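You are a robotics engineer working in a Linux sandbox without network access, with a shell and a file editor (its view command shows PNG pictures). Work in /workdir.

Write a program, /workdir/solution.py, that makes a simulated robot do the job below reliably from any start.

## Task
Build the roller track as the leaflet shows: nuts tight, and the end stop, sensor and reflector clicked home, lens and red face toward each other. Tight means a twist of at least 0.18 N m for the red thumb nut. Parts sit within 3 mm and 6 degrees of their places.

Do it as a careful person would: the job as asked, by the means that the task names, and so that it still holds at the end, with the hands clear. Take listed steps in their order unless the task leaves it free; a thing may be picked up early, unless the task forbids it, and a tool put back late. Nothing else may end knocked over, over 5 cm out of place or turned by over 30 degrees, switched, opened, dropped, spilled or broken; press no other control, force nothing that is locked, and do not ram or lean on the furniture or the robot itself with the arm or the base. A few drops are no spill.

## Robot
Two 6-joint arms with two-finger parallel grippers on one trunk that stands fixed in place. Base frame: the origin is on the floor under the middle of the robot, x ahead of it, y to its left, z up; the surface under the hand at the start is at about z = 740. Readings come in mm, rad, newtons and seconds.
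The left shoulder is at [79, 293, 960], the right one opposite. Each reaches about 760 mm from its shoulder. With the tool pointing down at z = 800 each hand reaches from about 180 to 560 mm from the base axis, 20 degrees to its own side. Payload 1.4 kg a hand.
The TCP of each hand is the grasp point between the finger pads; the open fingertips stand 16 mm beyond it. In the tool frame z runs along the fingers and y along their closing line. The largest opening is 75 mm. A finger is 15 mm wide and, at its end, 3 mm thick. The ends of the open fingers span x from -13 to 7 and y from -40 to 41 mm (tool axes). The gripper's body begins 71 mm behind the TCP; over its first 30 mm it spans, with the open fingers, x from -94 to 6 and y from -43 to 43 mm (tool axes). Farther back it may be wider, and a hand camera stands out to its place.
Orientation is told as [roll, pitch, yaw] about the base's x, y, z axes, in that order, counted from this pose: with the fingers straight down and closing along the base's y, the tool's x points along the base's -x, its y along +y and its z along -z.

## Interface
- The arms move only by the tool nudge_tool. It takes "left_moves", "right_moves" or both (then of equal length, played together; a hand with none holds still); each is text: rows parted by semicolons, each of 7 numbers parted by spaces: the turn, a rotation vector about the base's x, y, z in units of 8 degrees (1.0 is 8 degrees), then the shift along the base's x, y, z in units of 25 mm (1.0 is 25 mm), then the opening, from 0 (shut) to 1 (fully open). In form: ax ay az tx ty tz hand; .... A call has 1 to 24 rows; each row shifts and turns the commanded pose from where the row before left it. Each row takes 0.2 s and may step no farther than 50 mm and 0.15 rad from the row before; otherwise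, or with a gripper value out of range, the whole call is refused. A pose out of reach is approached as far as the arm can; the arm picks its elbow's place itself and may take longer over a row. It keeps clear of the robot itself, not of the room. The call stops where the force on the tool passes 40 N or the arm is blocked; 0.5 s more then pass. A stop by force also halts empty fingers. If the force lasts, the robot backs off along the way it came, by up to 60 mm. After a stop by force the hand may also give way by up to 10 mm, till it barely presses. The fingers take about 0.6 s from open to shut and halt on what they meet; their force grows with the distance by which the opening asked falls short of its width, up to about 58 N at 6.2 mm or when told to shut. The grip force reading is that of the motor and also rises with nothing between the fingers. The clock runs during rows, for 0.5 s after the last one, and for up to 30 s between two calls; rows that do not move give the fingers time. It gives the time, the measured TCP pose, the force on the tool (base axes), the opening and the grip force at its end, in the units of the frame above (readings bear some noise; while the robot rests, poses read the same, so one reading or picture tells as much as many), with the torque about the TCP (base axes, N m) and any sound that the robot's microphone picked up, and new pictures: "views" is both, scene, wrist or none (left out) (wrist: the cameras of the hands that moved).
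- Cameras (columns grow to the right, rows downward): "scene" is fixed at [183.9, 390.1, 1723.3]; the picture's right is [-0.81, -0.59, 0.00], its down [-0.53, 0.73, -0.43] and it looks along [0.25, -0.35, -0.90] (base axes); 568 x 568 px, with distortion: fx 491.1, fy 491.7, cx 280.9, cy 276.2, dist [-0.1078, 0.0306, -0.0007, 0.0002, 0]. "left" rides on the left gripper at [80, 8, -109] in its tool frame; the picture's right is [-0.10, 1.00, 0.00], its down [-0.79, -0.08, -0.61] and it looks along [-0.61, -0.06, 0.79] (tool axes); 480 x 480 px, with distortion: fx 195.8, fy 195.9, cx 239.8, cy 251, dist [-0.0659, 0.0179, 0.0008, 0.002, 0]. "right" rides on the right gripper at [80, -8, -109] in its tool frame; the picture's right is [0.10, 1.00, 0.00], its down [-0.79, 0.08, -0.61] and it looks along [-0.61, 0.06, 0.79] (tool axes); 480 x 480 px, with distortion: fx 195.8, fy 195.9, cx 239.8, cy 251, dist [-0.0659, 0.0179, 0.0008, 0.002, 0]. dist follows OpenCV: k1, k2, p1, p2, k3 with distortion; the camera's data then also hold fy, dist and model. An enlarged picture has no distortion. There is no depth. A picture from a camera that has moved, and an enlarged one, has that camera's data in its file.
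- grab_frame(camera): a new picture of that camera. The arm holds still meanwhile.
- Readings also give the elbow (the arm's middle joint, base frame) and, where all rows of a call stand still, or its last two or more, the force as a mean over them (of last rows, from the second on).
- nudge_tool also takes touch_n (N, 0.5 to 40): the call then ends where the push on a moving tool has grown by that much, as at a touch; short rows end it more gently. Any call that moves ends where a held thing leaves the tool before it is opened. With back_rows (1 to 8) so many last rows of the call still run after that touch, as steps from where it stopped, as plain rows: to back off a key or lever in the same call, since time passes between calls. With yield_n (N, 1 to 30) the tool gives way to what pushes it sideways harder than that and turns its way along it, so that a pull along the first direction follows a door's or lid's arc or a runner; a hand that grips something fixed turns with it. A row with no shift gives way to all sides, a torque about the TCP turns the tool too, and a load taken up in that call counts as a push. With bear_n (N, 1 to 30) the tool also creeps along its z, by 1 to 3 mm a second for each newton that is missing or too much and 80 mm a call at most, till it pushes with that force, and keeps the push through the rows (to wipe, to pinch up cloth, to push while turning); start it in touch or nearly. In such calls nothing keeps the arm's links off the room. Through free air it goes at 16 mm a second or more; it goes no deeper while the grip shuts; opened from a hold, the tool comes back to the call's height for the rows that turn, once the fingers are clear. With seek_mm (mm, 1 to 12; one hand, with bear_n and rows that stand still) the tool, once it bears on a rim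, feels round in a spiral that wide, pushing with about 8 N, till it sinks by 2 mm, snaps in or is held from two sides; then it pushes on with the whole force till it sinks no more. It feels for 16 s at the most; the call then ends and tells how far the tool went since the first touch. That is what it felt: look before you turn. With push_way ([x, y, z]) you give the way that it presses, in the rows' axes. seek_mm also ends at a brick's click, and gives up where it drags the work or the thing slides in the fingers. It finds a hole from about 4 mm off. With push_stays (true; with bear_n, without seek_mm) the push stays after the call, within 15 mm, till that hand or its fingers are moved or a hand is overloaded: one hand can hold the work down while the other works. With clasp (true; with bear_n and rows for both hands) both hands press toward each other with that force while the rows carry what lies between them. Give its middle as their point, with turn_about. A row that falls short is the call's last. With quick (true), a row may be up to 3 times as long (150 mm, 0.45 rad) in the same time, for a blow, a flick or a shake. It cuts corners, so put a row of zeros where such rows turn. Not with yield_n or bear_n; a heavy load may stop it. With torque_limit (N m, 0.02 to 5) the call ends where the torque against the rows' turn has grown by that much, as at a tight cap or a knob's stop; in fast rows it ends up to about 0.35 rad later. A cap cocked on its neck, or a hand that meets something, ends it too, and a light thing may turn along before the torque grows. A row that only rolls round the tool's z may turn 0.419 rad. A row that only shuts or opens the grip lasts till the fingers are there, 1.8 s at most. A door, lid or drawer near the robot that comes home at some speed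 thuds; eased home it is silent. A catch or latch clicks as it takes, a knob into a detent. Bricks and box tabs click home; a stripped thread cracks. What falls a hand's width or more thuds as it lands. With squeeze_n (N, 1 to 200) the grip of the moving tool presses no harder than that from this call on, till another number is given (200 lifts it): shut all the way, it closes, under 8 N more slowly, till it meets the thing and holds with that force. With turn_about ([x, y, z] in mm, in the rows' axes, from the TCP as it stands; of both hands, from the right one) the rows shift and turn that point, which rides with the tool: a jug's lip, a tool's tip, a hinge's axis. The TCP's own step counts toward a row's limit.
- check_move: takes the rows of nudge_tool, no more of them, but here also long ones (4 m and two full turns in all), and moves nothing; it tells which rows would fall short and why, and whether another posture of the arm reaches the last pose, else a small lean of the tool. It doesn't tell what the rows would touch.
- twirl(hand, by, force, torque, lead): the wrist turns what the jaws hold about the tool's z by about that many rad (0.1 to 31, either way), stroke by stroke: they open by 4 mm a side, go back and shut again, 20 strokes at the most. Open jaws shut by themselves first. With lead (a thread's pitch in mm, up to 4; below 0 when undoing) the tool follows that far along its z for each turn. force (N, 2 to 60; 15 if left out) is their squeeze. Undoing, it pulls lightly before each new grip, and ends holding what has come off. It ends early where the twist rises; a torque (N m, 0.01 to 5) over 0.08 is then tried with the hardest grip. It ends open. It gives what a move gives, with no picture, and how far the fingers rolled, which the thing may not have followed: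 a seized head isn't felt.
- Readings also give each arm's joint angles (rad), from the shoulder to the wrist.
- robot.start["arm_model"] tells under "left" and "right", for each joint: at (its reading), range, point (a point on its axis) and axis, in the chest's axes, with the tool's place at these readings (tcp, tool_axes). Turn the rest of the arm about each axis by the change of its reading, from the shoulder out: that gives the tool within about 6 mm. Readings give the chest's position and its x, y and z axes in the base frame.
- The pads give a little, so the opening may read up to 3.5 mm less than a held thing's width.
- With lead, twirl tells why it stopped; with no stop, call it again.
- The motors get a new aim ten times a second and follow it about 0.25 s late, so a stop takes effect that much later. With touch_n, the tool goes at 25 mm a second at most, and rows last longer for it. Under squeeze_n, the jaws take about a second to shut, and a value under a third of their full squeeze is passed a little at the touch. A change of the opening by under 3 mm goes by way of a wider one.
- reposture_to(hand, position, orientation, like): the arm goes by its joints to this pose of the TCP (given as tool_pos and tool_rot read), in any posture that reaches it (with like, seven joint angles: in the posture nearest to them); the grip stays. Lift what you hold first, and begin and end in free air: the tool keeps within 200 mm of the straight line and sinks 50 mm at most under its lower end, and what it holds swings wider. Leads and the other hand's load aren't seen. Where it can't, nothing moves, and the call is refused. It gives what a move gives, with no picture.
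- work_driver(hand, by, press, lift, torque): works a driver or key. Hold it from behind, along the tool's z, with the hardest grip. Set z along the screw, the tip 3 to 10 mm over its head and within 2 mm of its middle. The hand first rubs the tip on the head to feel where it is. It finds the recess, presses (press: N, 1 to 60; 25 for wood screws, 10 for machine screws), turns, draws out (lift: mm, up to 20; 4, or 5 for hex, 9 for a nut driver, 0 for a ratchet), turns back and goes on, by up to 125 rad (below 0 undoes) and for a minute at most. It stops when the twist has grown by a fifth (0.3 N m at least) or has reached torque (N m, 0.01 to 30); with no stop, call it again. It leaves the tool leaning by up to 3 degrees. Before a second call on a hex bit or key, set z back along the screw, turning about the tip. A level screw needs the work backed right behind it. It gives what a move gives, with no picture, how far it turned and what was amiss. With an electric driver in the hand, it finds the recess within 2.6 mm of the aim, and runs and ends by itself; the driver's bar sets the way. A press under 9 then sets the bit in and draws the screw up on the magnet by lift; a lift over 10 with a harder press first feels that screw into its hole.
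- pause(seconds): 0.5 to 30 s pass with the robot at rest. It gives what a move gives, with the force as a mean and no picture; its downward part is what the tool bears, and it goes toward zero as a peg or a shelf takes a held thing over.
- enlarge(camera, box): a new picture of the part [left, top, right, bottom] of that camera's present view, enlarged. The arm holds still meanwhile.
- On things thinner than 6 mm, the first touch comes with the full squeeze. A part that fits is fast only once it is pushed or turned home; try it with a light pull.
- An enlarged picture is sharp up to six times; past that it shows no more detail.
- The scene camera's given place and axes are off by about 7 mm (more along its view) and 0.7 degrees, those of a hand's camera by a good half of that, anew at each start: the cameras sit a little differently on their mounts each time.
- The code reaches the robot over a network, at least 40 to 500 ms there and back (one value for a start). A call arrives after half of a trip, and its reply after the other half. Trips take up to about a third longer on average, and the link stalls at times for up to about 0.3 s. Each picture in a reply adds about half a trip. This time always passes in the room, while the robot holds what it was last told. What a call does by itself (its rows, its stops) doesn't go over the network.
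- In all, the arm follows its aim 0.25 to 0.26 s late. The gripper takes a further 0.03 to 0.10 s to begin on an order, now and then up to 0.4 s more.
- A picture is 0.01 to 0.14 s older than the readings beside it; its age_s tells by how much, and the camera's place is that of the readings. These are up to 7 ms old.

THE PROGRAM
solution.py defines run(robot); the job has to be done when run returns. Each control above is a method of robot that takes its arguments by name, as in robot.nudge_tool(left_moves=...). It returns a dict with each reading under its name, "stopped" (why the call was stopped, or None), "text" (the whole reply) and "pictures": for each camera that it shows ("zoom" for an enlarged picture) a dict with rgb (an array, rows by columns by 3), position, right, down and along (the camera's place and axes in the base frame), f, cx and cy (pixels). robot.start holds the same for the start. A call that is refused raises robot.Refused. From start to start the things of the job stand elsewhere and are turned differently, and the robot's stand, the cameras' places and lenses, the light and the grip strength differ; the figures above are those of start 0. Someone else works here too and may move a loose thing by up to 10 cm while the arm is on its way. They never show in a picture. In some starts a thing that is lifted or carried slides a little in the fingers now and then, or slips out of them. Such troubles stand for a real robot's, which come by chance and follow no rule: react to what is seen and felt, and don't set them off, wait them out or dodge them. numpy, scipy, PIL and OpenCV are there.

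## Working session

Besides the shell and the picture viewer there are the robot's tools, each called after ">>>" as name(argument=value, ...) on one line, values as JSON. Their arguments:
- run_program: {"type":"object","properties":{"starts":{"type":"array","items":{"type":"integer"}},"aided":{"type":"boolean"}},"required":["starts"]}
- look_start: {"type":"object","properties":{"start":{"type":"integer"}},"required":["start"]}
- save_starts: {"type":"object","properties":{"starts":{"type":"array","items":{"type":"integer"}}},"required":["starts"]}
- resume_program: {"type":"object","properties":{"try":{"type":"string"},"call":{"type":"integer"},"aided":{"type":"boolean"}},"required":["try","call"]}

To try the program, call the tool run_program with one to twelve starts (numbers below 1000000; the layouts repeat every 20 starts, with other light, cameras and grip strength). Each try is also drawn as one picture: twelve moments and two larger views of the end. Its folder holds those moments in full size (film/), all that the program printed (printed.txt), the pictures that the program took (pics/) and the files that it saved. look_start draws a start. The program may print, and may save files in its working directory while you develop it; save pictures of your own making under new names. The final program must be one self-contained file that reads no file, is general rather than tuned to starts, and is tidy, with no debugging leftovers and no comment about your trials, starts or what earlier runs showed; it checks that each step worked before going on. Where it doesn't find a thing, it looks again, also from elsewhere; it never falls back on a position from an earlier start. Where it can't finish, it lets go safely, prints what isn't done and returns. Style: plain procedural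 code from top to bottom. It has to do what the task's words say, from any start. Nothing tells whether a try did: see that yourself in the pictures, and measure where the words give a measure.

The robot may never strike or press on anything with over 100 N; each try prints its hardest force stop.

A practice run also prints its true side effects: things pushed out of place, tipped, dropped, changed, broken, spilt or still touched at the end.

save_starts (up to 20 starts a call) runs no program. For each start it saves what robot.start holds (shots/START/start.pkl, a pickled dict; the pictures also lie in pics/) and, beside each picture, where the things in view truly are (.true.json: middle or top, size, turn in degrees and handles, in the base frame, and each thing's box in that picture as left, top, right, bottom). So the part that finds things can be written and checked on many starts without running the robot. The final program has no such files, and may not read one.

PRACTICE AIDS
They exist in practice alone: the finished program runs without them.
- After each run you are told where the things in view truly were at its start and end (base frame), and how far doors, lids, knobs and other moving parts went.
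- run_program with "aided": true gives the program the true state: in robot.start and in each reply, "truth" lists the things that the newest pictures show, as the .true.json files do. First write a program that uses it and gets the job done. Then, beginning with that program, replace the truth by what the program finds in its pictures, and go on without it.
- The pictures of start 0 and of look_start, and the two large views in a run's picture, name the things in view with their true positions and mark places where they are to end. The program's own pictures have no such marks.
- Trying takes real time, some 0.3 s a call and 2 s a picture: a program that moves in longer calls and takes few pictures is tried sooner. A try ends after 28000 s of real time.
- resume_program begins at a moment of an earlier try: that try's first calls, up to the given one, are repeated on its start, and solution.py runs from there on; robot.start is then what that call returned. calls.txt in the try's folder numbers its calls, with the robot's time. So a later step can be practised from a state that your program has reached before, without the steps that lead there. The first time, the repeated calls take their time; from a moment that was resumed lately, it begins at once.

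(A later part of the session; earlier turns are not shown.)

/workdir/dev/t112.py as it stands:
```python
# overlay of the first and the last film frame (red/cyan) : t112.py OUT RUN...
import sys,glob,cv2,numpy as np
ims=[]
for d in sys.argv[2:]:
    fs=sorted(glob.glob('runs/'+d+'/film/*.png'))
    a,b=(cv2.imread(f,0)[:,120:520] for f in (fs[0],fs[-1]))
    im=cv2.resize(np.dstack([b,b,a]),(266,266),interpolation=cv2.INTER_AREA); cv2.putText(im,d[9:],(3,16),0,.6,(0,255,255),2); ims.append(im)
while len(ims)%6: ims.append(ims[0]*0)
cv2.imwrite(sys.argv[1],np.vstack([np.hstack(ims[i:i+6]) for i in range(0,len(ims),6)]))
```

>>> run_program(starts=[167,171,182,183,184,185,186,187,188,189,190,191])

```text
start 167: the program ran to its end; ended at 2975 s after 1711 calls; force stops 0; side effects: none; picture: runs/047_start167/film.png
truly, at the start (base frame, mm): notched rail middle [500.0, 407.0, 757.0], turned 8.0 degrees; guide strip middle [648.0, -468.0, 746.0], turned -93.0 degrees; notched rail middle [810.0, 236.0, 757.0], turned -92.0 degrees; guide strip middle [693.0, -475.0, 746.0], turned -91.0 degrees; steel roller middle [504.0, 231.0, 760.0], turned -88.0 degrees; steel roller middle [501.0, 303.0, 760.0], turned -88.0 degrees; steel roller middle [509.0, 88.0, 760.0], turned -88.0 degrees; steel roller middle [505.0, 195.0, 760.0], turned -88.0 degrees; orange roller middle [508.0, 123.0, 760.0], turned -88.0 degrees; steel roller middle [506.0, 160.0, 760.0], turned -88.0 degrees; orange roller middle [502.0, 267.0, 760.0], turned -88.0 degrees; red thumb nut middle [783.0, -470.0, 747.0], turned 27.0 degrees; red thumb nut middle [459.0, -390.0, 747.0], turned 68.0 degrees; red thumb nut middle [378.0, -319.0, 747.0], turned -141.0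 degrees; red thumb nut middle [757.0, -418.0, 747.0], turned -14.0 degrees; end stop middle [531.0, -528.0, 776.0], turned -103.0 degrees
truly, at the end (base frame, mm): notched rail middle [485.0, -133.0, 769.0], turned -91.0 degrees; guide strip middle [485.0, -133.0, 792.0], turned 89.0 degrees; notched rail middle [360.0, -132.0, 769.0], turned -90.0 degrees; guide strip middle [361.0, -134.0, 792.0], turned 89.0 degrees; steel roller middle [422.0, -68.0, 779.0], turned -90.0 degrees; steel roller middle [422.0, -36.0, 779.0], turned -90.0 degrees; steel roller middle [421.0, -197.0, 779.0], turned 90.0 degrees; steel roller middle [422.0, -100.0, 779.0], turned -90.0 degrees; orange roller middle [421.0, -228.0, 779.0], turned -90.0 degrees; steel roller middle [422.0, -132.0, 779.0], turned -90.0 degrees; orange roller middle [422.0, -164.0, 779.0], turned -90.0 degrees; red thumb nut middle [360.0, -258.0, 805.0], turned -96.0 degrees; red thumb nut middle [361.0, -8.0, 805.0], turned -57.0 degrees; red thumb nut middle [485.0, -9.0, 805.0], turned -100.0 degrees; red thumb nut middle [484.0, -259.0, 805.0], turned 78.0 degrees; end stop middle [422.0, -289.0, 782.0], turned -90.0 degrees
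A step has to be repeated, as the fingers missed the strip 1.
A step has to be repeated, as the arm did not get there: stopped in row 12 (right hand): the held thing left the tool; the commanded pose is now the measured one.
The hand has strayed from the nut 2 and begins anew.
The nut 2 is tight at 0.56 N m.
The nut 1 is tight at 0.56 N m.
The nut 3 is tight at 0.43 N m.
The nut 4 is tight at 0.68 N m.

start 171: the program ran to its end; ended at 2077 s after 1240 calls; force stops 0; side effects: none; picture: runs/047_start171/film.png
truly, at the start (base frame, mm): notched rail middle [637.0, 365.0, 757.0], turned 94.0 degrees; guide strip middle [635.0, -325.0, 746.0], turned -89.0 degrees; notched rail middle [796.0, 428.0, 757.0], turned -111.0 degrees; guide strip middle [680.0, -319.0, 746.0], turned 91.0 degrees; steel roller middle [467.0, 399.0, 760.0], turned -77.0 degrees; steel roller middle [450.0, 469.0, 760.0], turned -77.0 degrees; steel roller middle [500.0, 260.0, 760.0], turned -77.0 degrees; steel roller middle [475.0, 364.0, 760.0], turned -77.0 degrees; orange roller middle [492.0, 294.0, 760.0], turned -77.0 degrees; steel roller middle [484.0, 330.0, 760.0], turned -77.0 degrees; orange roller middle [459.0, 434.0, 760.0], turned -77.0 degrees; red thumb nut middle [580.0, -370.0, 747.0], turned 58.0 degrees; red thumb nut middle [534.0, -257.0, 747.0], turned -153.0 degrees; red thumb nut middle [382.0, -220.0, 747.0], turned 134.0 degrees; red thumb nut middle [459.0, -405.0, 747.0], turned 120.0 degrees; end stop middle [455.0, -340.0, 776.0], turned -89.0 degrees
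truly, at the end (base frame, mm): notched rail middle [506.0, 19.0, 769.0], turned 89.0 degrees; guide strip middle [508.0, 18.0, 792.0], turned 89.0 degrees; notched rail middle [382.0, 21.0, 769.0], turned -91.0 degrees; guide strip middle [382.0, 19.0, 792.0], turned 89.0 degrees; steel roller middle [447.0, 84.0, 779.0], turned -91.0 degrees; steel roller middle [446.0, 116.0, 779.0], turned -90.0 degrees; steel roller middle [442.0, -44.0, 779.0], turned -91.0 degrees; steel roller middle [443.0, 53.0, 779.0], turned -91.0 degrees; orange roller middle [442.0, -76.0, 779.0], turned -91.0 degrees; steel roller middle [443.0, 20.0, 779.0], turned -91.0 degrees; orange roller middle [443.0, -13.0, 779.0], turned -91.0 degrees; red thumb nut middle [381.0, -105.0, 805.0], turned -134.0 degrees; red thumb nut middle [505.0, -107.0, 805.0], turned 8.0 degrees; red thumb nut middle [509.0, 143.0, 805.0], turned 123.0 degrees; red thumb nut middle [385.0, 145.0, 805.0], turned 145.0 degrees; end stop middle [443.0, -137.0, 782.0], turned -90.0 degrees
A step has to be repeated, as the arm did not get there: stopped in row 9 (left hand): the held thing left the tool; the commanded pose is now the measured one.
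The nut 2 is tight at 0.64 N m.
The nut 4 is tight at 0.73 N m.
The nut 1 is tight at 0.50 N m.
The nut 3 is tight at 0.74 N m.

start 182: the program ran to its end; ended at 1950 s after 1166 calls; force stops 0; side effects: none; picture: runs/047_start182/film.png
truly, at the start (base frame, mm): notched rail middle [575.0, 289.0, 757.0], turned -88.0 degrees; guide strip middle [562.0, -432.0, 746.0], turned 89.0 degrees; notched rail middle [643.0, 306.0, 757.0], turned -87.0 degrees; guide strip middle [742.0, -462.0, 746.0], turned 64.0 degrees; steel roller middle [446.0, 310.0, 760.0], turned -98.0 degrees; steel roller middle [457.0, 381.0, 760.0], turned -98.0 degrees; steel roller middle [425.0, 169.0, 760.0], turned -98.0 degrees; steel roller middle [441.0, 275.0, 760.0], turned -98.0 degrees; orange roller middle [430.0, 203.0, 760.0], turned -98.0 degrees; steel roller middle [436.0, 240.0, 760.0], turned -98.0 degrees; orange roller middle [451.0, 346.0, 760.0], turned -98.0 degrees; red thumb nut middle [372.0, -554.0, 747.0], turned 15.0 degrees; red thumb nut middle [639.0, -332.0, 747.0], turned -146.0 degrees; red thumb nut middle [634.0, -509.0, 747.0], turned 100.0 degrees; red thumb nut middle [427.0, -522.0, 747.0], turned 79.0 degrees; end stop middle [429.0, -455.0, 776.0], turned -83.0 degrees
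truly, at the end (base frame, mm): notched rail middle [495.0, -77.0, 769.0], turned -89.0 degrees; guide strip middle [494.0, -77.0, 792.0], turned -90.0 degrees; notched rail middle [370.0, -78.0, 769.0], turned -89.0 degrees; guide strip middle [370.0, -78.0, 792.0], turned 91.0 degrees; steel roller middle [430.0, -13.0, 779.0], turned -90.0 degrees; steel roller middle [430.0, 19.0, 779.0], turned -89.0 degrees; steel roller middle [434.0, -141.0, 779.0], turned -89.0 degrees; steel roller middle [431.0, -45.0, 779.0], turned -89.0 degrees; orange roller middle [432.0, -173.0, 779.0], turned -89.0 degrees; steel roller middle [431.0, -77.0, 779.0], turned -89.0 degrees; orange roller middle [432.0, -109.0, 779.0], turned -89.0 degrees; red thumb nut middle [369.0, 46.0, 805.0], turned 165.0 degrees; red thumb nut middle [493.0, 47.0, 805.0], turned -142.0 degrees; red thumb nut middle [372.0, -204.0, 805.0], turned -41.0 degrees; red thumb nut middle [496.0, -202.0, 805.0], turned -44.0 degrees; end stop middle [434.0, -234.0, 782.0], turned -89.0 degrees
A step has to be repeated, as the arm did not get there: stopped in row 7 (left hand): the held thing left the tool; the commanded pose is now the measured one.
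A step has to be repeated, as the nut 4 had moved.
The nut 3 is tight at 0.55 N m.
The nut 1 is tight at 0.79 N m.
The nut 2 is tight at 0.54 N m.
The nut 4 is tight at 0.62 N m.

start 183: the program ran to its end; ended at 1949 s after 1178 calls; force stops 0; side effects: none; picture: runs/047_start183/film.png
truly, at the start (base frame, mm): notched rail middle [620.0, 411.0, 757.0], turned -80.0 degrees; guide strip middle [614.0, -284.0, 746.0], turned -85.0 degrees; notched rail middle [732.0, 413.0, 757.0], turned -91.0 degrees; guide strip middle [689.0, -302.0, 746.0], turned -84.0 degrees; steel roller middle [470.0, 443.0, 760.0], turned -101.0 degrees; steel roller middle [483.0, 514.0, 760.0], turned -101.0 degrees; steel roller middle [444.0, 302.0, 760.0], turned -101.0 degrees; steel roller middle [463.0, 408.0, 760.0], turned -101.0 degrees; orange roller middle [450.0, 337.0, 760.0], turned -101.0 degrees; steel roller middle [457.0, 373.0, 760.0], turned -101.0 degrees; orange roller middle [477.0, 478.0, 760.0], turned -101.0 degrees; red thumb nut middle [405.0, -258.0, 747.0], turned 15.0 degrees; red thumb nut middle [417.0, -99.0, 747.0], turned -89.0 degrees; red thumb nut middle [549.0, -430.0, 747.0], turned 40.0 degrees; red thumb nut middle [543.0, -221.0, 747.0], turned -170.0 degrees; end stop middle [475.0, -305.0, 776.0], turned -90.0 degrees
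truly, at the end (base frame, mm): notched rail middle [486.0, 71.0, 769.0], turned 89.0 degrees; guide strip middle [486.0, 69.0, 792.0], turned 89.0 degrees; notched rail middle [363.0, 73.0, 769.0], turned 89.0 degrees; guide strip middle [363.0, 71.0, 792.0], turned 89.0 degrees; steel roller middle [425.0, 135.0, 779.0], turned -91.0 degrees; steel roller middle [427.0, 168.0, 779.0], turned -91.0 degrees; steel roller middle [425.0, 8.0, 779.0], turned -91.0 degrees; steel roller middle [424.0, 104.0, 779.0], turned -91.0 degrees; orange roller middle [423.0, -23.0, 779.0], turned -91.0 degrees; steel roller middle [425.0, 72.0, 779.0], turned -91.0 degrees; orange roller middle [424.0, 40.0, 779.0], turned -91.0 degrees; red thumb nut middle [485.0, -55.0, 805.0], turned -22.0 degrees; red thumb nut middle [361.0, -53.0, 805.0], turned 46.0 degrees; red thumb nut middle [489.0, 195.0, 805.0], turned -179.0 degrees; end stop middle [422.0, -85.0, 782.0], turned -91.0 degrees; yellow sensor middle [329.0, 9.0, 791.0], turned -91.0 degrees
The nut 1 is tight at 0.65 N m.
The nut 2 is tight at 0.58 N m.
The nut 3 is tight at 0.47 N m.
The nut 4 is tight at 0.43 N m.

start 184: the program ran to its end; ended at 1818 s after 1171 calls; force stops 0; side effects: none; picture: runs/047_start184/film.png
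truly, at the start (base frame, mm): notched rail middle [692.0, 376.0, 757.0], turned -90.0 degrees; guide strip middle [622.0, -450.0, 746.0], turned 105.0 degrees; notched rail middle [638.0, 305.0, 757.0], turned -86.0 degrees; guide strip middle [791.0, -413.0, 746.0], turned -71.0 degrees; steel roller middle [496.0, 371.0, 760.0], turned -123.0 degrees; steel roller middle [536.0, 431.0, 760.0], turned -123.0 degrees; steel roller middle [418.0, 251.0, 760.0], turned -123.0 degrees; steel roller middle [477.0, 341.0, 760.0], turned -123.0 degrees; orange roller middle [437.0, 281.0, 760.0], turned -123.0 degrees; steel roller middle [457.0, 311.0, 760.0], turned -123.0 degrees; orange roller middle [516.0, 401.0, 760.0], turned -123.0 degrees; red thumb nut middle [368.0, -36.0, 747.0], turned 176.0 degrees; red thumb nut middle [540.0, -249.0, 747.0], turned 156.0 degrees; red thumb nut middle [543.0, -442.0, 747.0], turned -19.0 degrees; red thumb nut middle [337.0, -395.0, 747.0], turned 95.0 degrees; end stop middle [422.0, -391.0, 776.0], turned -91.0 degrees
truly, at the end (base frame, mm): notched rail middle [388.0, -31.0, 769.0], turned 91.0 degrees; guide strip middle [513.0, -30.0, 792.0], turned -89.0 degrees; notched rail middle [512.0, -29.0, 769.0], turned -89.0 degrees; guide strip middle [388.0, -33.0, 792.0], turned 91.0 degrees; steel roller middle [447.0, 35.0, 779.0], turned -89.0 degrees; steel roller middle [447.0, 67.0, 779.0], turned -89.0 degrees; steel roller middle [449.0, -93.0, 779.0], turned -89.0 degrees; steel roller middle [447.0, 3.0, 779.0], turned -89.0 degrees; orange roller middle [451.0, -125.0, 779.0], turned -89.0 degrees; steel roller middle [448.0, -29.0, 779.0], turned -89.0 degrees; orange roller middle [449.0, -62.0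, 779.0], turned -89.0 degrees; red thumb nut middle [510.0, 96.0, 805.0], turned -158.0 degrees; red thumb nut middle [515.0, -154.0, 805.0], turned 108.0 degrees; red thumb nut middle [391.0, -157.0, 805.0], turned -33.0 degrees; red thumb nut middle [386.0, 93.0, 805.0], turned -152.0 degrees; end stop middle [453.0, -187.0, 782.0], turned -89.0 degrees
A step has to be repeated, as the nut 4 had moved.
The nut 4 is tight at 0.64 N m.
The nut 3 is tight at 0.59 N m.
The nut 1 is tight at 0.65 N m.
The nut 2 is tight at 0.77 N m.

start 185: the program ran to its end; ended at 2038 s after 1109 calls; force stops 0; side effects: none; picture: runs/047_start185/film.png
truly, at the start (base frame, mm): notched rail middle [566.0, 374.0, 757.0], turned -92.0 degrees; guide strip middle [590.0, -422.0, 746.0], turned 93.0 degrees; notched rail middle [642.0, 456.0, 757.0], turned 74.0 degrees; guide strip middle [754.0, -376.0, 746.0], turned 141.0 degrees; steel roller middle [437.0, 427.0, 760.0], turned -104.0 degrees; steel roller middle [455.0, 496.0, 760.0], turned -104.0 degrees; steel roller middle [402.0, 288.0, 760.0], turned -104.0 degrees; steel roller middle [428.0, 392.0, 760.0], turned -104.0 degrees; orange roller middle [411.0, 322.0, 760.0], turned -104.0 degrees; steel roller middle [420.0, 358.0, 760.0], turned -104.0 degrees; orange roller middle [446.0, 462.0, 760.0], turned -104.0 degrees; red thumb nut middle [519.0, -349.0, 747.0], turned 129.0 degrees; red thumb nut middle [562.0, -224.0, 747.0], turned -162.0 degrees; red thumb nut middle [349.0, -242.0, 747.0], turned -8.0 degrees; red thumb nut middle [500.0, -428.0, 747.0], turned -98.0 degrees; end stop middle [417.0, -326.0, 776.0], turned -91.0 degrees
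truly, at the end (base frame, mm): notched rail middle [516.0, 22.0, 769.0], turned 90.0 degrees; guide strip middle [517.0, 22.0, 792.0], turned -90.0 degrees; notched rail middle [392.0, 22.0, 769.0], turned -90.0 degrees; guide strip middle [393.0, 22.0, 792.0], turned -90.0 degrees; steel roller middle [454.0, 86.0, 779.0], turned -90.0 degrees; steel roller middle [455.0, 118.0, 779.0], turned -90.0 degrees; steel roller middle [453.0, -41.0, 779.0], turned -90.0 degrees; steel roller middle [454.0, 54.0, 779.0], turned -90.0 degrees; orange roller middle [453.0, -74.0, 779.0], turned -90.0 degrees; steel roller middle [453.0, 23.0, 779.0], turned -90.0 degrees; orange roller middle [453.0, -9.0, 779.0], turned -90.0 degrees; red thumb nut middle [516.0, -104.0, 805.0], turned 96.0 degrees; red thumb nut middle [393.0, 146.0, 805.0], turned -159.0 degrees; red thumb nut middle [517.0, 146.0, 805.0], turned -16.0 degrees; red thumb nut middle [392.0, -104.0, 805.0], turned 54.0 degrees; end stop middle [454.0, -135.0, 782.0], turned -90.0 degrees
The nut 3 is tight at 0.59 N m.
The nut 1 is tight at 0.77 N m.
The nut 2 is tight at 0.61 N m.
The nut 4 is tight at 0.80 N m.

start 186: the program ran to its end; ended at 1986 s after 1176 calls; force stops 0; side effects: none; picture: runs/047_start186/film.png
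truly, at the start (base frame, mm): notched rail middle [526.0, 320.0, 757.0], turned 105.0 degrees; guide strip middle [603.0, -438.0, 746.0], turned 86.0 degrees; notched rail middle [707.0, 240.0, 757.0], turned -96.0 degrees; guide strip middle [667.0, -435.0, 746.0], turned 86.0 degrees; steel roller middle [397.0, 269.0, 760.0], turned -90.0 degrees; steel roller middle [398.0, 341.0, 760.0], turned -90.0 degrees; steel roller middle [396.0, 126.0, 760.0], turned -90.0 degrees; steel roller middle [397.0, 233.0, 760.0], turned -90.0 degrees; orange roller middle [396.0, 161.0, 760.0], turned -90.0 degrees; steel roller middle [397.0, 198.0, 760.0], turned -90.0 degrees; orange roller middle [398.0, 305.0, 760.0], turned -90.0 degrees; red thumb nut middle [543.0, -311.0, 747.0], turned -142.0 degrees; red thumb nut middle [352.0, -316.0, 747.0], turned 72.0 degrees; red thumb nut middle [381.0, -227.0, 747.0], turned -8.0 degrees; red thumb nut middle [525.0, -440.0, 747.0], turned 115.0 degrees; end stop middle [427.0, -437.0, 776.0], turned -92.0 degrees
truly, at the end (base frame, mm): notched rail middle [490.0, -84.0, 769.0], turned 88.0 degrees; guide strip middle [492.0, -85.0, 792.0], turned -91.0 degrees; notched rail middle [366.0, -82.0, 769.0], turned 89.0 degrees; guide strip middle [366.0, -81.0, 792.0], turned -92.0 degrees; steel roller middle [430.0, -19.0, 779.0], turned -92.0 degrees; steel roller middle [429.0, 13.0, 779.0], turned -91.0 degrees; steel roller middle [426.0, -147.0, 779.0], turned -91.0 degrees; steel roller middle [429.0, -51.0, 779.0], turned -92.0 degrees; orange roller middle [424.0, -179.0, 779.0], turned -91.0 degrees; steel roller middle [427.0, -82.0, 779.0], turned -91.0 degrees; orange roller middle [426.0, -115.0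, 779.0], turned -91.0 degrees; red thumb nut middle [488.0, -210.0, 805.0], turned -111.0 degrees; red thumb nut middle [494.0, 40.0, 805.0], turned -19.0 degrees; red thumb nut middle [370.0, 43.0, 805.0], turned -112.0 degrees; red thumb nut middle [364.0, -207.0, 805.0], turned -103.0 degrees; end stop middle [425.0, -240.0, 782.0], turned -92.0 degrees
The hand has strayed from the nut 3 and begins anew.
The nut 3 is tight at 0.54 N m.
The nut 2 is tight at 0.67 N m.
The nut 1 is tight at 0.50 N m.
The nut 4 is tight at 0.59 N m.

start 187: the program ran to its end; ended at 2718 s after 1661 calls; force stops 0; side effects: none; picture: runs/047_start187/film.png
truly, at the start (base frame, mm): notched rail middle [500.0, 407.0, 757.0], turned 8.0 degrees; guide strip middle [648.0, -468.0, 746.0], turned -93.0 degrees; notched rail middle [810.0, 236.0, 757.0], turned -92.0 degrees; guide strip middle [693.0, -475.0, 746.0], turned -91.0 degrees; steel roller middle [504.0, 231.0, 760.0], turned -88.0 degrees; steel roller middle [501.0, 303.0, 760.0], turned -88.0 degrees; steel roller middle [509.0, 88.0, 760.0], turned -88.0 degrees; steel roller middle [505.0, 195.0, 760.0], turned -88.0 degrees; orange roller middle [508.0, 123.0, 760.0], turned -88.0 degrees; steel roller middle [506.0, 160.0, 760.0], turned -88.0 degrees; orange roller middle [502.0, 267.0, 760.0], turned -88.0 degrees; red thumb nut middle [783.0, -470.0, 747.0], turned 27.0 degrees; red thumb nut middle [459.0, -390.0, 747.0], turned 68.0 degrees; red thumb nut middle [378.0, -319.0, 747.0], turned -141.0 degrees; red thumb nut middle [757.0, -418.0, 747.0], turned -14.0 degrees; end stop middle [531.0, -528.0, 776.0], turned -103.0 degrees
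truly, at the end (base frame, mm): notched rail middle [484.0, -133.0, 769.0], turned -91.0 degrees; guide strip middle [482.0, -133.0, 792.0], turned 89.0 degrees; notched rail middle [359.0, -131.0, 769.0], turned -91.0 degrees; guide strip middle [360.0, -133.0, 792.0], turned 89.0 degrees; steel roller middle [421.0, -68.0, 779.0], turned -91.0 degrees; steel roller middle [422.0, -36.0, 779.0], turned -91.0 degrees; steel roller middle [419.0, -196.0, 779.0], turned -91.0 degrees; steel roller middle [421.0, -100.0, 779.0], turned -91.0 degrees; orange roller middle [418.0, -228.0, 779.0], turned -91.0 degrees; steel roller middle [420.0, -132.0, 779.0], turned -91.0 degrees; orange roller middle [419.0, -164.0, 779.0], turned -91.0 degrees; red thumb nut middle [357.0, -257.0, 805.0], turned -91.0 degrees; red thumb nut middle [362.0, -7.0, 805.0], turned -7.0 degrees; red thumb nut middle [486.0, -9.0, 805.0], turned -72.0 degrees; red thumb nut middle [481.0, -259.0, 805.0], turned -67.0 degrees; end stop middle [418.0, -289.0, 782.0], turned -91.0 degrees
A step has to be repeated, as the strip 2 had moved.
The hand has strayed from the nut 1 and begins anew.
The nut 1 is tight at 0.73 N m.
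The nut 2 is tight at 0.57 N m.
The nut 3 is tight at 0.67 N m.
The nut 4 is tight at 0.68 N m.

start 188: the program ran to its end; ended at 1832 s after 1158 calls; force stops 0; side effects: none; picture: runs/047_start188/film.png
truly, at the start (base frame, mm): notched rail middle [541.0, 359.0, 757.0], turned -93.0 degrees; guide strip middle [609.0, -408.0, 746.0], turned -88.0 degrees; notched rail middle [735.0, 349.0, 757.0], turned 178.0 degrees; guide strip middle [686.0, -141.0, 746.0], turned -84.0 degrees; steel roller middle [404.0, 365.0, 760.0], turned -98.0 degrees; steel roller middle [413.0, 436.0, 760.0], turned -98.0 degrees; steel roller middle [385.0, 223.0, 760.0], turned -98.0 degrees; steel roller middle [399.0, 329.0, 760.0], turned -98.0 degrees; orange roller middle [389.0, 258.0, 760.0], turned -98.0 degrees; steel roller middle [394.0, 294.0, 760.0], turned -98.0 degrees; orange roller middle [408.0, 401.0, 760.0], turned -98.0 degrees; red thumb nut middle [511.0, -389.0, 747.0], turned -126.0 degrees; red thumb nut middle [377.0, 58.0, 747.0], turned 151.0 degrees; red thumb nut middle [368.0, -98.0, 747.0], turned 100.0 degrees; red thumb nut middle [365.0, -496.0, 747.0], turned 139.0 degrees; end stop middle [409.0, -418.0, 776.0], turned -91.0 degrees
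truly, at the end (base frame, mm): notched rail middle [383.0, -32.0, 769.0], turned -89.0 degrees; guide strip middle [383.0, -33.0, 792.0], turned 91.0 degrees; notched rail middle [507.0, -30.0, 769.0], turned 91.0 degrees; guide strip middle [507.0, -32.0, 792.0], turned -89.0 degrees; steel roller middle [444.0, 34.0, 779.0], turned -89.0 degrees; steel roller middle [443.0, 65.0, 779.0], turned -89.0 degrees; steel roller middle [444.0, -94.0, 779.0], turned -89.0 degrees; steel roller middle [445.0, 2.0, 779.0], turned -89.0 degrees; orange roller middle [444.0, -126.0, 779.0], turned -89.0 degrees; steel roller middle [444.0, -30.0, 779.0], turned -89.0 degrees; orange roller middle [444.0, -62.0, 779.0], turned -89.0 degrees; red thumb nut middle [385.0, -157.0, 805.0], turned -139.0 degrees; red thumb nut middle [506.0, 94.0, 805.0], turned 93.0 degrees; red thumb nut middle [382.0, 93.0, 805.0], turned 108.0 degrees; red thumb nut middle [509.0, -156.0, 805.0], turned -41.0 degrees; end stop middle [448.0, -188.0, 782.0], turned -89.0 degrees
A step has to be repeated, as the arm did not get there: stopped in row 9 (left hand): the held thing left the tool; the commanded pose is now the measured one.
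The nut 4 is tight at 0.80 N m.
The nut 1 is tight at 0.66 N m.
The nut 3 is tight at 0.64 N m.
The nut 2 is tight at 0.71 N m.

start 189: the program ran to its end; ended at 2012 s after 1175 calls; force stops 0; side effects: none; picture: runs/047_start189/film.png
truly, at the start (base frame, mm): notched rail middle [746.0, 301.0, 757.0], turned -92.0 degrees; guide strip middle [622.0, -354.0, 746.0], turned -86.0 degrees; notched rail middle [602.0, 415.0, 757.0], turned -80.0 degrees; guide strip middle [712.0, -356.0, 746.0], turned 101.0 degrees; steel roller middle [467.0, 378.0, 760.0], turned -95.0 degrees; steel roller middle [473.0, 450.0, 760.0], turned -95.0 degrees; steel roller middle [455.0, 235.0, 760.0], turned -95.0 degrees; steel roller middle [464.0, 342.0, 760.0], turned -95.0 degrees; orange roller middle [458.0, 270.0, 760.0], turned -95.0 degrees; steel roller middle [461.0, 307.0, 760.0], turned -95.0 degrees; orange roller middle [470.0, 414.0, 760.0], turned -95.0 degrees; red thumb nut middle [412.0, -71.0, 747.0], turned 125.0 degrees; red thumb nut middle [378.0, -316.0, 747.0], turned 44.0 degrees; red thumb nut middle [449.0, -417.0, 747.0], turned 18.0 degrees; red thumb nut middle [553.0, -415.0, 747.0], turned 6.0 degrees; end stop middle [538.0, -338.0, 776.0], turned -67.0 degrees
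truly, at the end (base frame, mm): notched rail middle [385.0, 23.0, 769.0], turned -90.0 degrees; guide strip middle [509.0, 21.0, 792.0], turned 90.0 degrees; notched rail middle [509.0, 22.0, 769.0], turned -90.0 degrees; guide strip middle [385.0, 21.0, 792.0], turned -90.0 degrees; steel roller middle [448.0, 87.0, 779.0], turned -90.0 degrees; steel roller middle [447.0, 118.0, 779.0], turned -90.0 degrees; steel roller middle [446.0, -41.0, 779.0], turned -90.0 degrees; steel roller middle [447.0, 54.0, 779.0], turned -90.0 degrees; orange roller middle [445.0, -73.0, 779.0], turned -90.0 degrees; steel roller middle [445.0, 23.0, 779.0], turned -90.0 degrees; orange roller middle [447.0, -10.0, 779.0], turned -90.0 degrees; red thumb nut middle [510.0, 147.0, 805.0], turned -122.0 degrees; red thumb nut middle [386.0, 147.0, 805.0], turned -5.0 degrees; red thumb nut middle [509.0, -103.0, 805.0], turned 8.0 degrees; red thumb nut middle [385.0, -103.0, 805.0], turned -11.0 degrees; end stop middle [447.0, -134.0, 782.0], turned -90.0 degrees
The nut 4 is tight at 0.71 N m.
The nut 1 is tight at 0.84 N m.
The nut 2 is tight at 0.66 N m.
A step has to be repeated, as the nut 3 had moved.
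The nut 3 is tight at 0.81 N m.

start 190: the program ran to its end; ended at 2022 s after 1315 calls; force stops 0; side effects: none; picture: runs/047_start190/film.png
truly, at the start (base frame, mm): notched rail middle [592.0, 359.0, 757.0], turned -93.0 degrees; guide strip middle [581.0, -312.0, 746.0], turned -90.0 degrees; notched rail middle [664.0, 361.0, 757.0], turned -95.0 degrees; guide strip middle [634.0, -351.0, 746.0], turned -92.0 degrees; steel roller middle [457.0, 390.0, 760.0], turned -102.0 degrees; steel roller middle [472.0, 461.0, 760.0], turned -102.0 degrees; steel roller middle [427.0, 250.0, 760.0], turned -102.0 degrees; steel roller middle [449.0, 355.0, 760.0], turned -102.0 degrees; orange roller middle [434.0, 285.0, 760.0], turned -102.0 degrees; steel roller middle [442.0, 321.0, 760.0], turned -102.0 degrees; orange roller middle [464.0, 426.0, 760.0], turned -102.0 degrees; red thumb nut middle [730.0, -208.0, 747.0], turned -151.0 degrees; red thumb nut middle [794.0, -309.0, 747.0], turned -132.0 degrees; red thumb nut middle [404.0, -429.0, 747.0], turned -107.0 degrees; red thumb nut middle [515.0, -432.0, 747.0], turned -171.0 degrees; end stop middle [514.0, -338.0, 776.0], turned -71.0 degrees
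truly, at the end (base frame, mm): notched rail middle [505.0, 23.0, 769.0], turned 91.0 degrees; guide strip middle [506.0, 21.0, 792.0], turned 91.0 degrees; notched rail middle [381.0, 21.0, 769.0], turned 91.0 degrees; guide strip middle [382.0, 19.0, 792.0], turned 91.0 degrees; steel roller middle [441.0, 85.0, 779.0], turned -89.0 degrees; steel roller middle [443.0, 117.0, 779.0], turned -89.0 degrees; steel roller middle [443.0, -42.0, 779.0], turned -89.0 degrees; steel roller middle [441.0, 54.0, 779.0], turned -89.0 degrees; orange roller middle [443.0, -74.0, 779.0], turned -89.0 degrees; steel roller middle [444.0, 22.0, 779.0], turned -89.0 degrees; orange roller middle [443.0, -10.0, 779.0], turned -89.0 degrees; red thumb nut middle [380.0, 145.0, 805.0], turned -69.0 degrees; red thumb nut middle [383.0, -105.0, 805.0], turned -131.0 degrees; red thumb nut middle [504.0, 147.0, 805.0], turned -62.0 degrees; red thumb nut middle [507.0, -103.0, 805.0], turned -18.0 degrees; end stop middle [446.0, -135.0, 782.0], turned -89.0 degrees
The nut 1 is tight at 0.52 N m.
The nut 3 is tight at 0.62 N m.
The nut 2 is tight at 0.72 N m.
The nut 4 is tight at 0.67 N m.

start 191: the program ran to its end; ended at 1846 s after 1148 calls; force stops 0; side effects: none; picture: runs/047_start191/film.png
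truly, at the start (base frame, mm): notched rail middle [637.0, 365.0, 757.0], turned 94.0 degrees; guide strip middle [635.0, -325.0, 746.0], turned -89.0 degrees; notched rail middle [796.0, 428.0, 757.0], turned -111.0 degrees; guide strip middle [680.0, -319.0, 746.0], turned 91.0 degrees; steel roller middle [467.0, 399.0, 760.0], turned -77.0 degrees; steel roller middle [450.0, 469.0, 760.0], turned -77.0 degrees; steel roller middle [500.0, 260.0, 760.0], turned -77.0 degrees; steel roller middle [475.0, 364.0, 760.0], turned -77.0 degrees; orange roller middle [492.0, 294.0, 760.0], turned -77.0 degrees; steel roller middle [484.0, 330.0, 760.0], turned -77.0 degrees; orange roller middle [459.0, 434.0, 760.0], turned -77.0 degrees; red thumb nut middle [580.0, -370.0, 747.0], turned 58.0 degrees; red thumb nut middle [534.0, -257.0, 747.0], turned -153.0 degrees; red thumb nut middle [382.0, -220.0, 747.0], turned 134.0 degrees; red thumb nut middle [459.0, -405.0, 747.0], turned 120.0 degrees; end stop middle [455.0, -340.0, 776.0], turned -89.0 degrees
truly, at the end (base frame, mm): notched rail middle [505.0, 22.0, 769.0], turned 89.0 degrees; guide strip middle [506.0, 20.0, 792.0], turned 89.0 degrees; notched rail middle [381.0, 23.0, 769.0], turned -91.0 degrees; guide strip middle [381.0, 21.0, 792.0], turned -91.0 degrees; steel roller middle [444.0, 86.0, 779.0], turned -91.0 degrees; steel roller middle [444.0, 118.0, 779.0], turned -91.0 degrees; steel roller middle [441.0, -41.0, 779.0], turned -91.0 degrees; steel roller middle [442.0, 55.0, 779.0], turned -91.0 degrees; orange roller middle [441.0, -73.0, 779.0], turned -91.0 degrees; steel roller middle [441.0, 23.0, 779.0], turned -91.0 degrees; orange roller middle [444.0, -9.0, 779.0],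 turned -90.0 degrees; red thumb nut middle [381.0, -103.0, 805.0], turned 55.0 degrees; red thumb nut middle [383.0, 147.0, 805.0], turned 146.0 degrees; red thumb nut middle [507.0, 146.0, 805.0], turned 121.0 degrees; red thumb nut middle [505.0, -104.0, 805.0], turned 97.0 degrees; end stop middle [442.0, -135.0, 782.0], turned -91.0 degrees
The nut 4 is tight at 0.75 N m.
The nut 1 is tight at 0.91 N m.
The nut 3 is tight at 0.67 N m.
The nut 2 is tight at 0.39 N m.
```

```bash
cd /workdir; K=-6,-4,-2 H=130 timeout 200 python dev/t110.py tmp/m.png $(cd runs; ls -d 047_start*); python dev/t112.py tmp/m2.png $(cd runs; ls -d 047_start*); cat dev/t110.py
```

```text
# t110.py OUT RUN... : the last review pictures of each run (middle crop), 3 for each run
import sys,glob,os,cv2,numpy as np
rows=[]
for run in sys.argv[2:]:
    p=sorted(glob.glob(f'/workdir/runs/{run}/pics/*.png'),key=lambda f:int(os.path.basename(f).split('_')[0]))
    ims=[]
    for f in [p[int(k)] for k in os.environ.get('K','-6,-5,-4,-3,-2,-1').split(',')]:
        im=cv2.imread(f); h=im.shape[0]; c=int(os.environ.get('H',110))
        im=cv2.resize(im[int(h*0.44)-c:int(h*0.44)+c,h//2-c:h//2+c],(330,330),interpolation=cv2.INTER_CUBIC)
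        cv2.putText(im,run[-3:]+' '+os.path.basename(f)[:-4],(4,16),0,0.5,(0,0,255),2); ims.append(im)
    rows.append(np.hstack(ims))
cv2.imwrite(sys.argv[1],np.vstack(rows))
```

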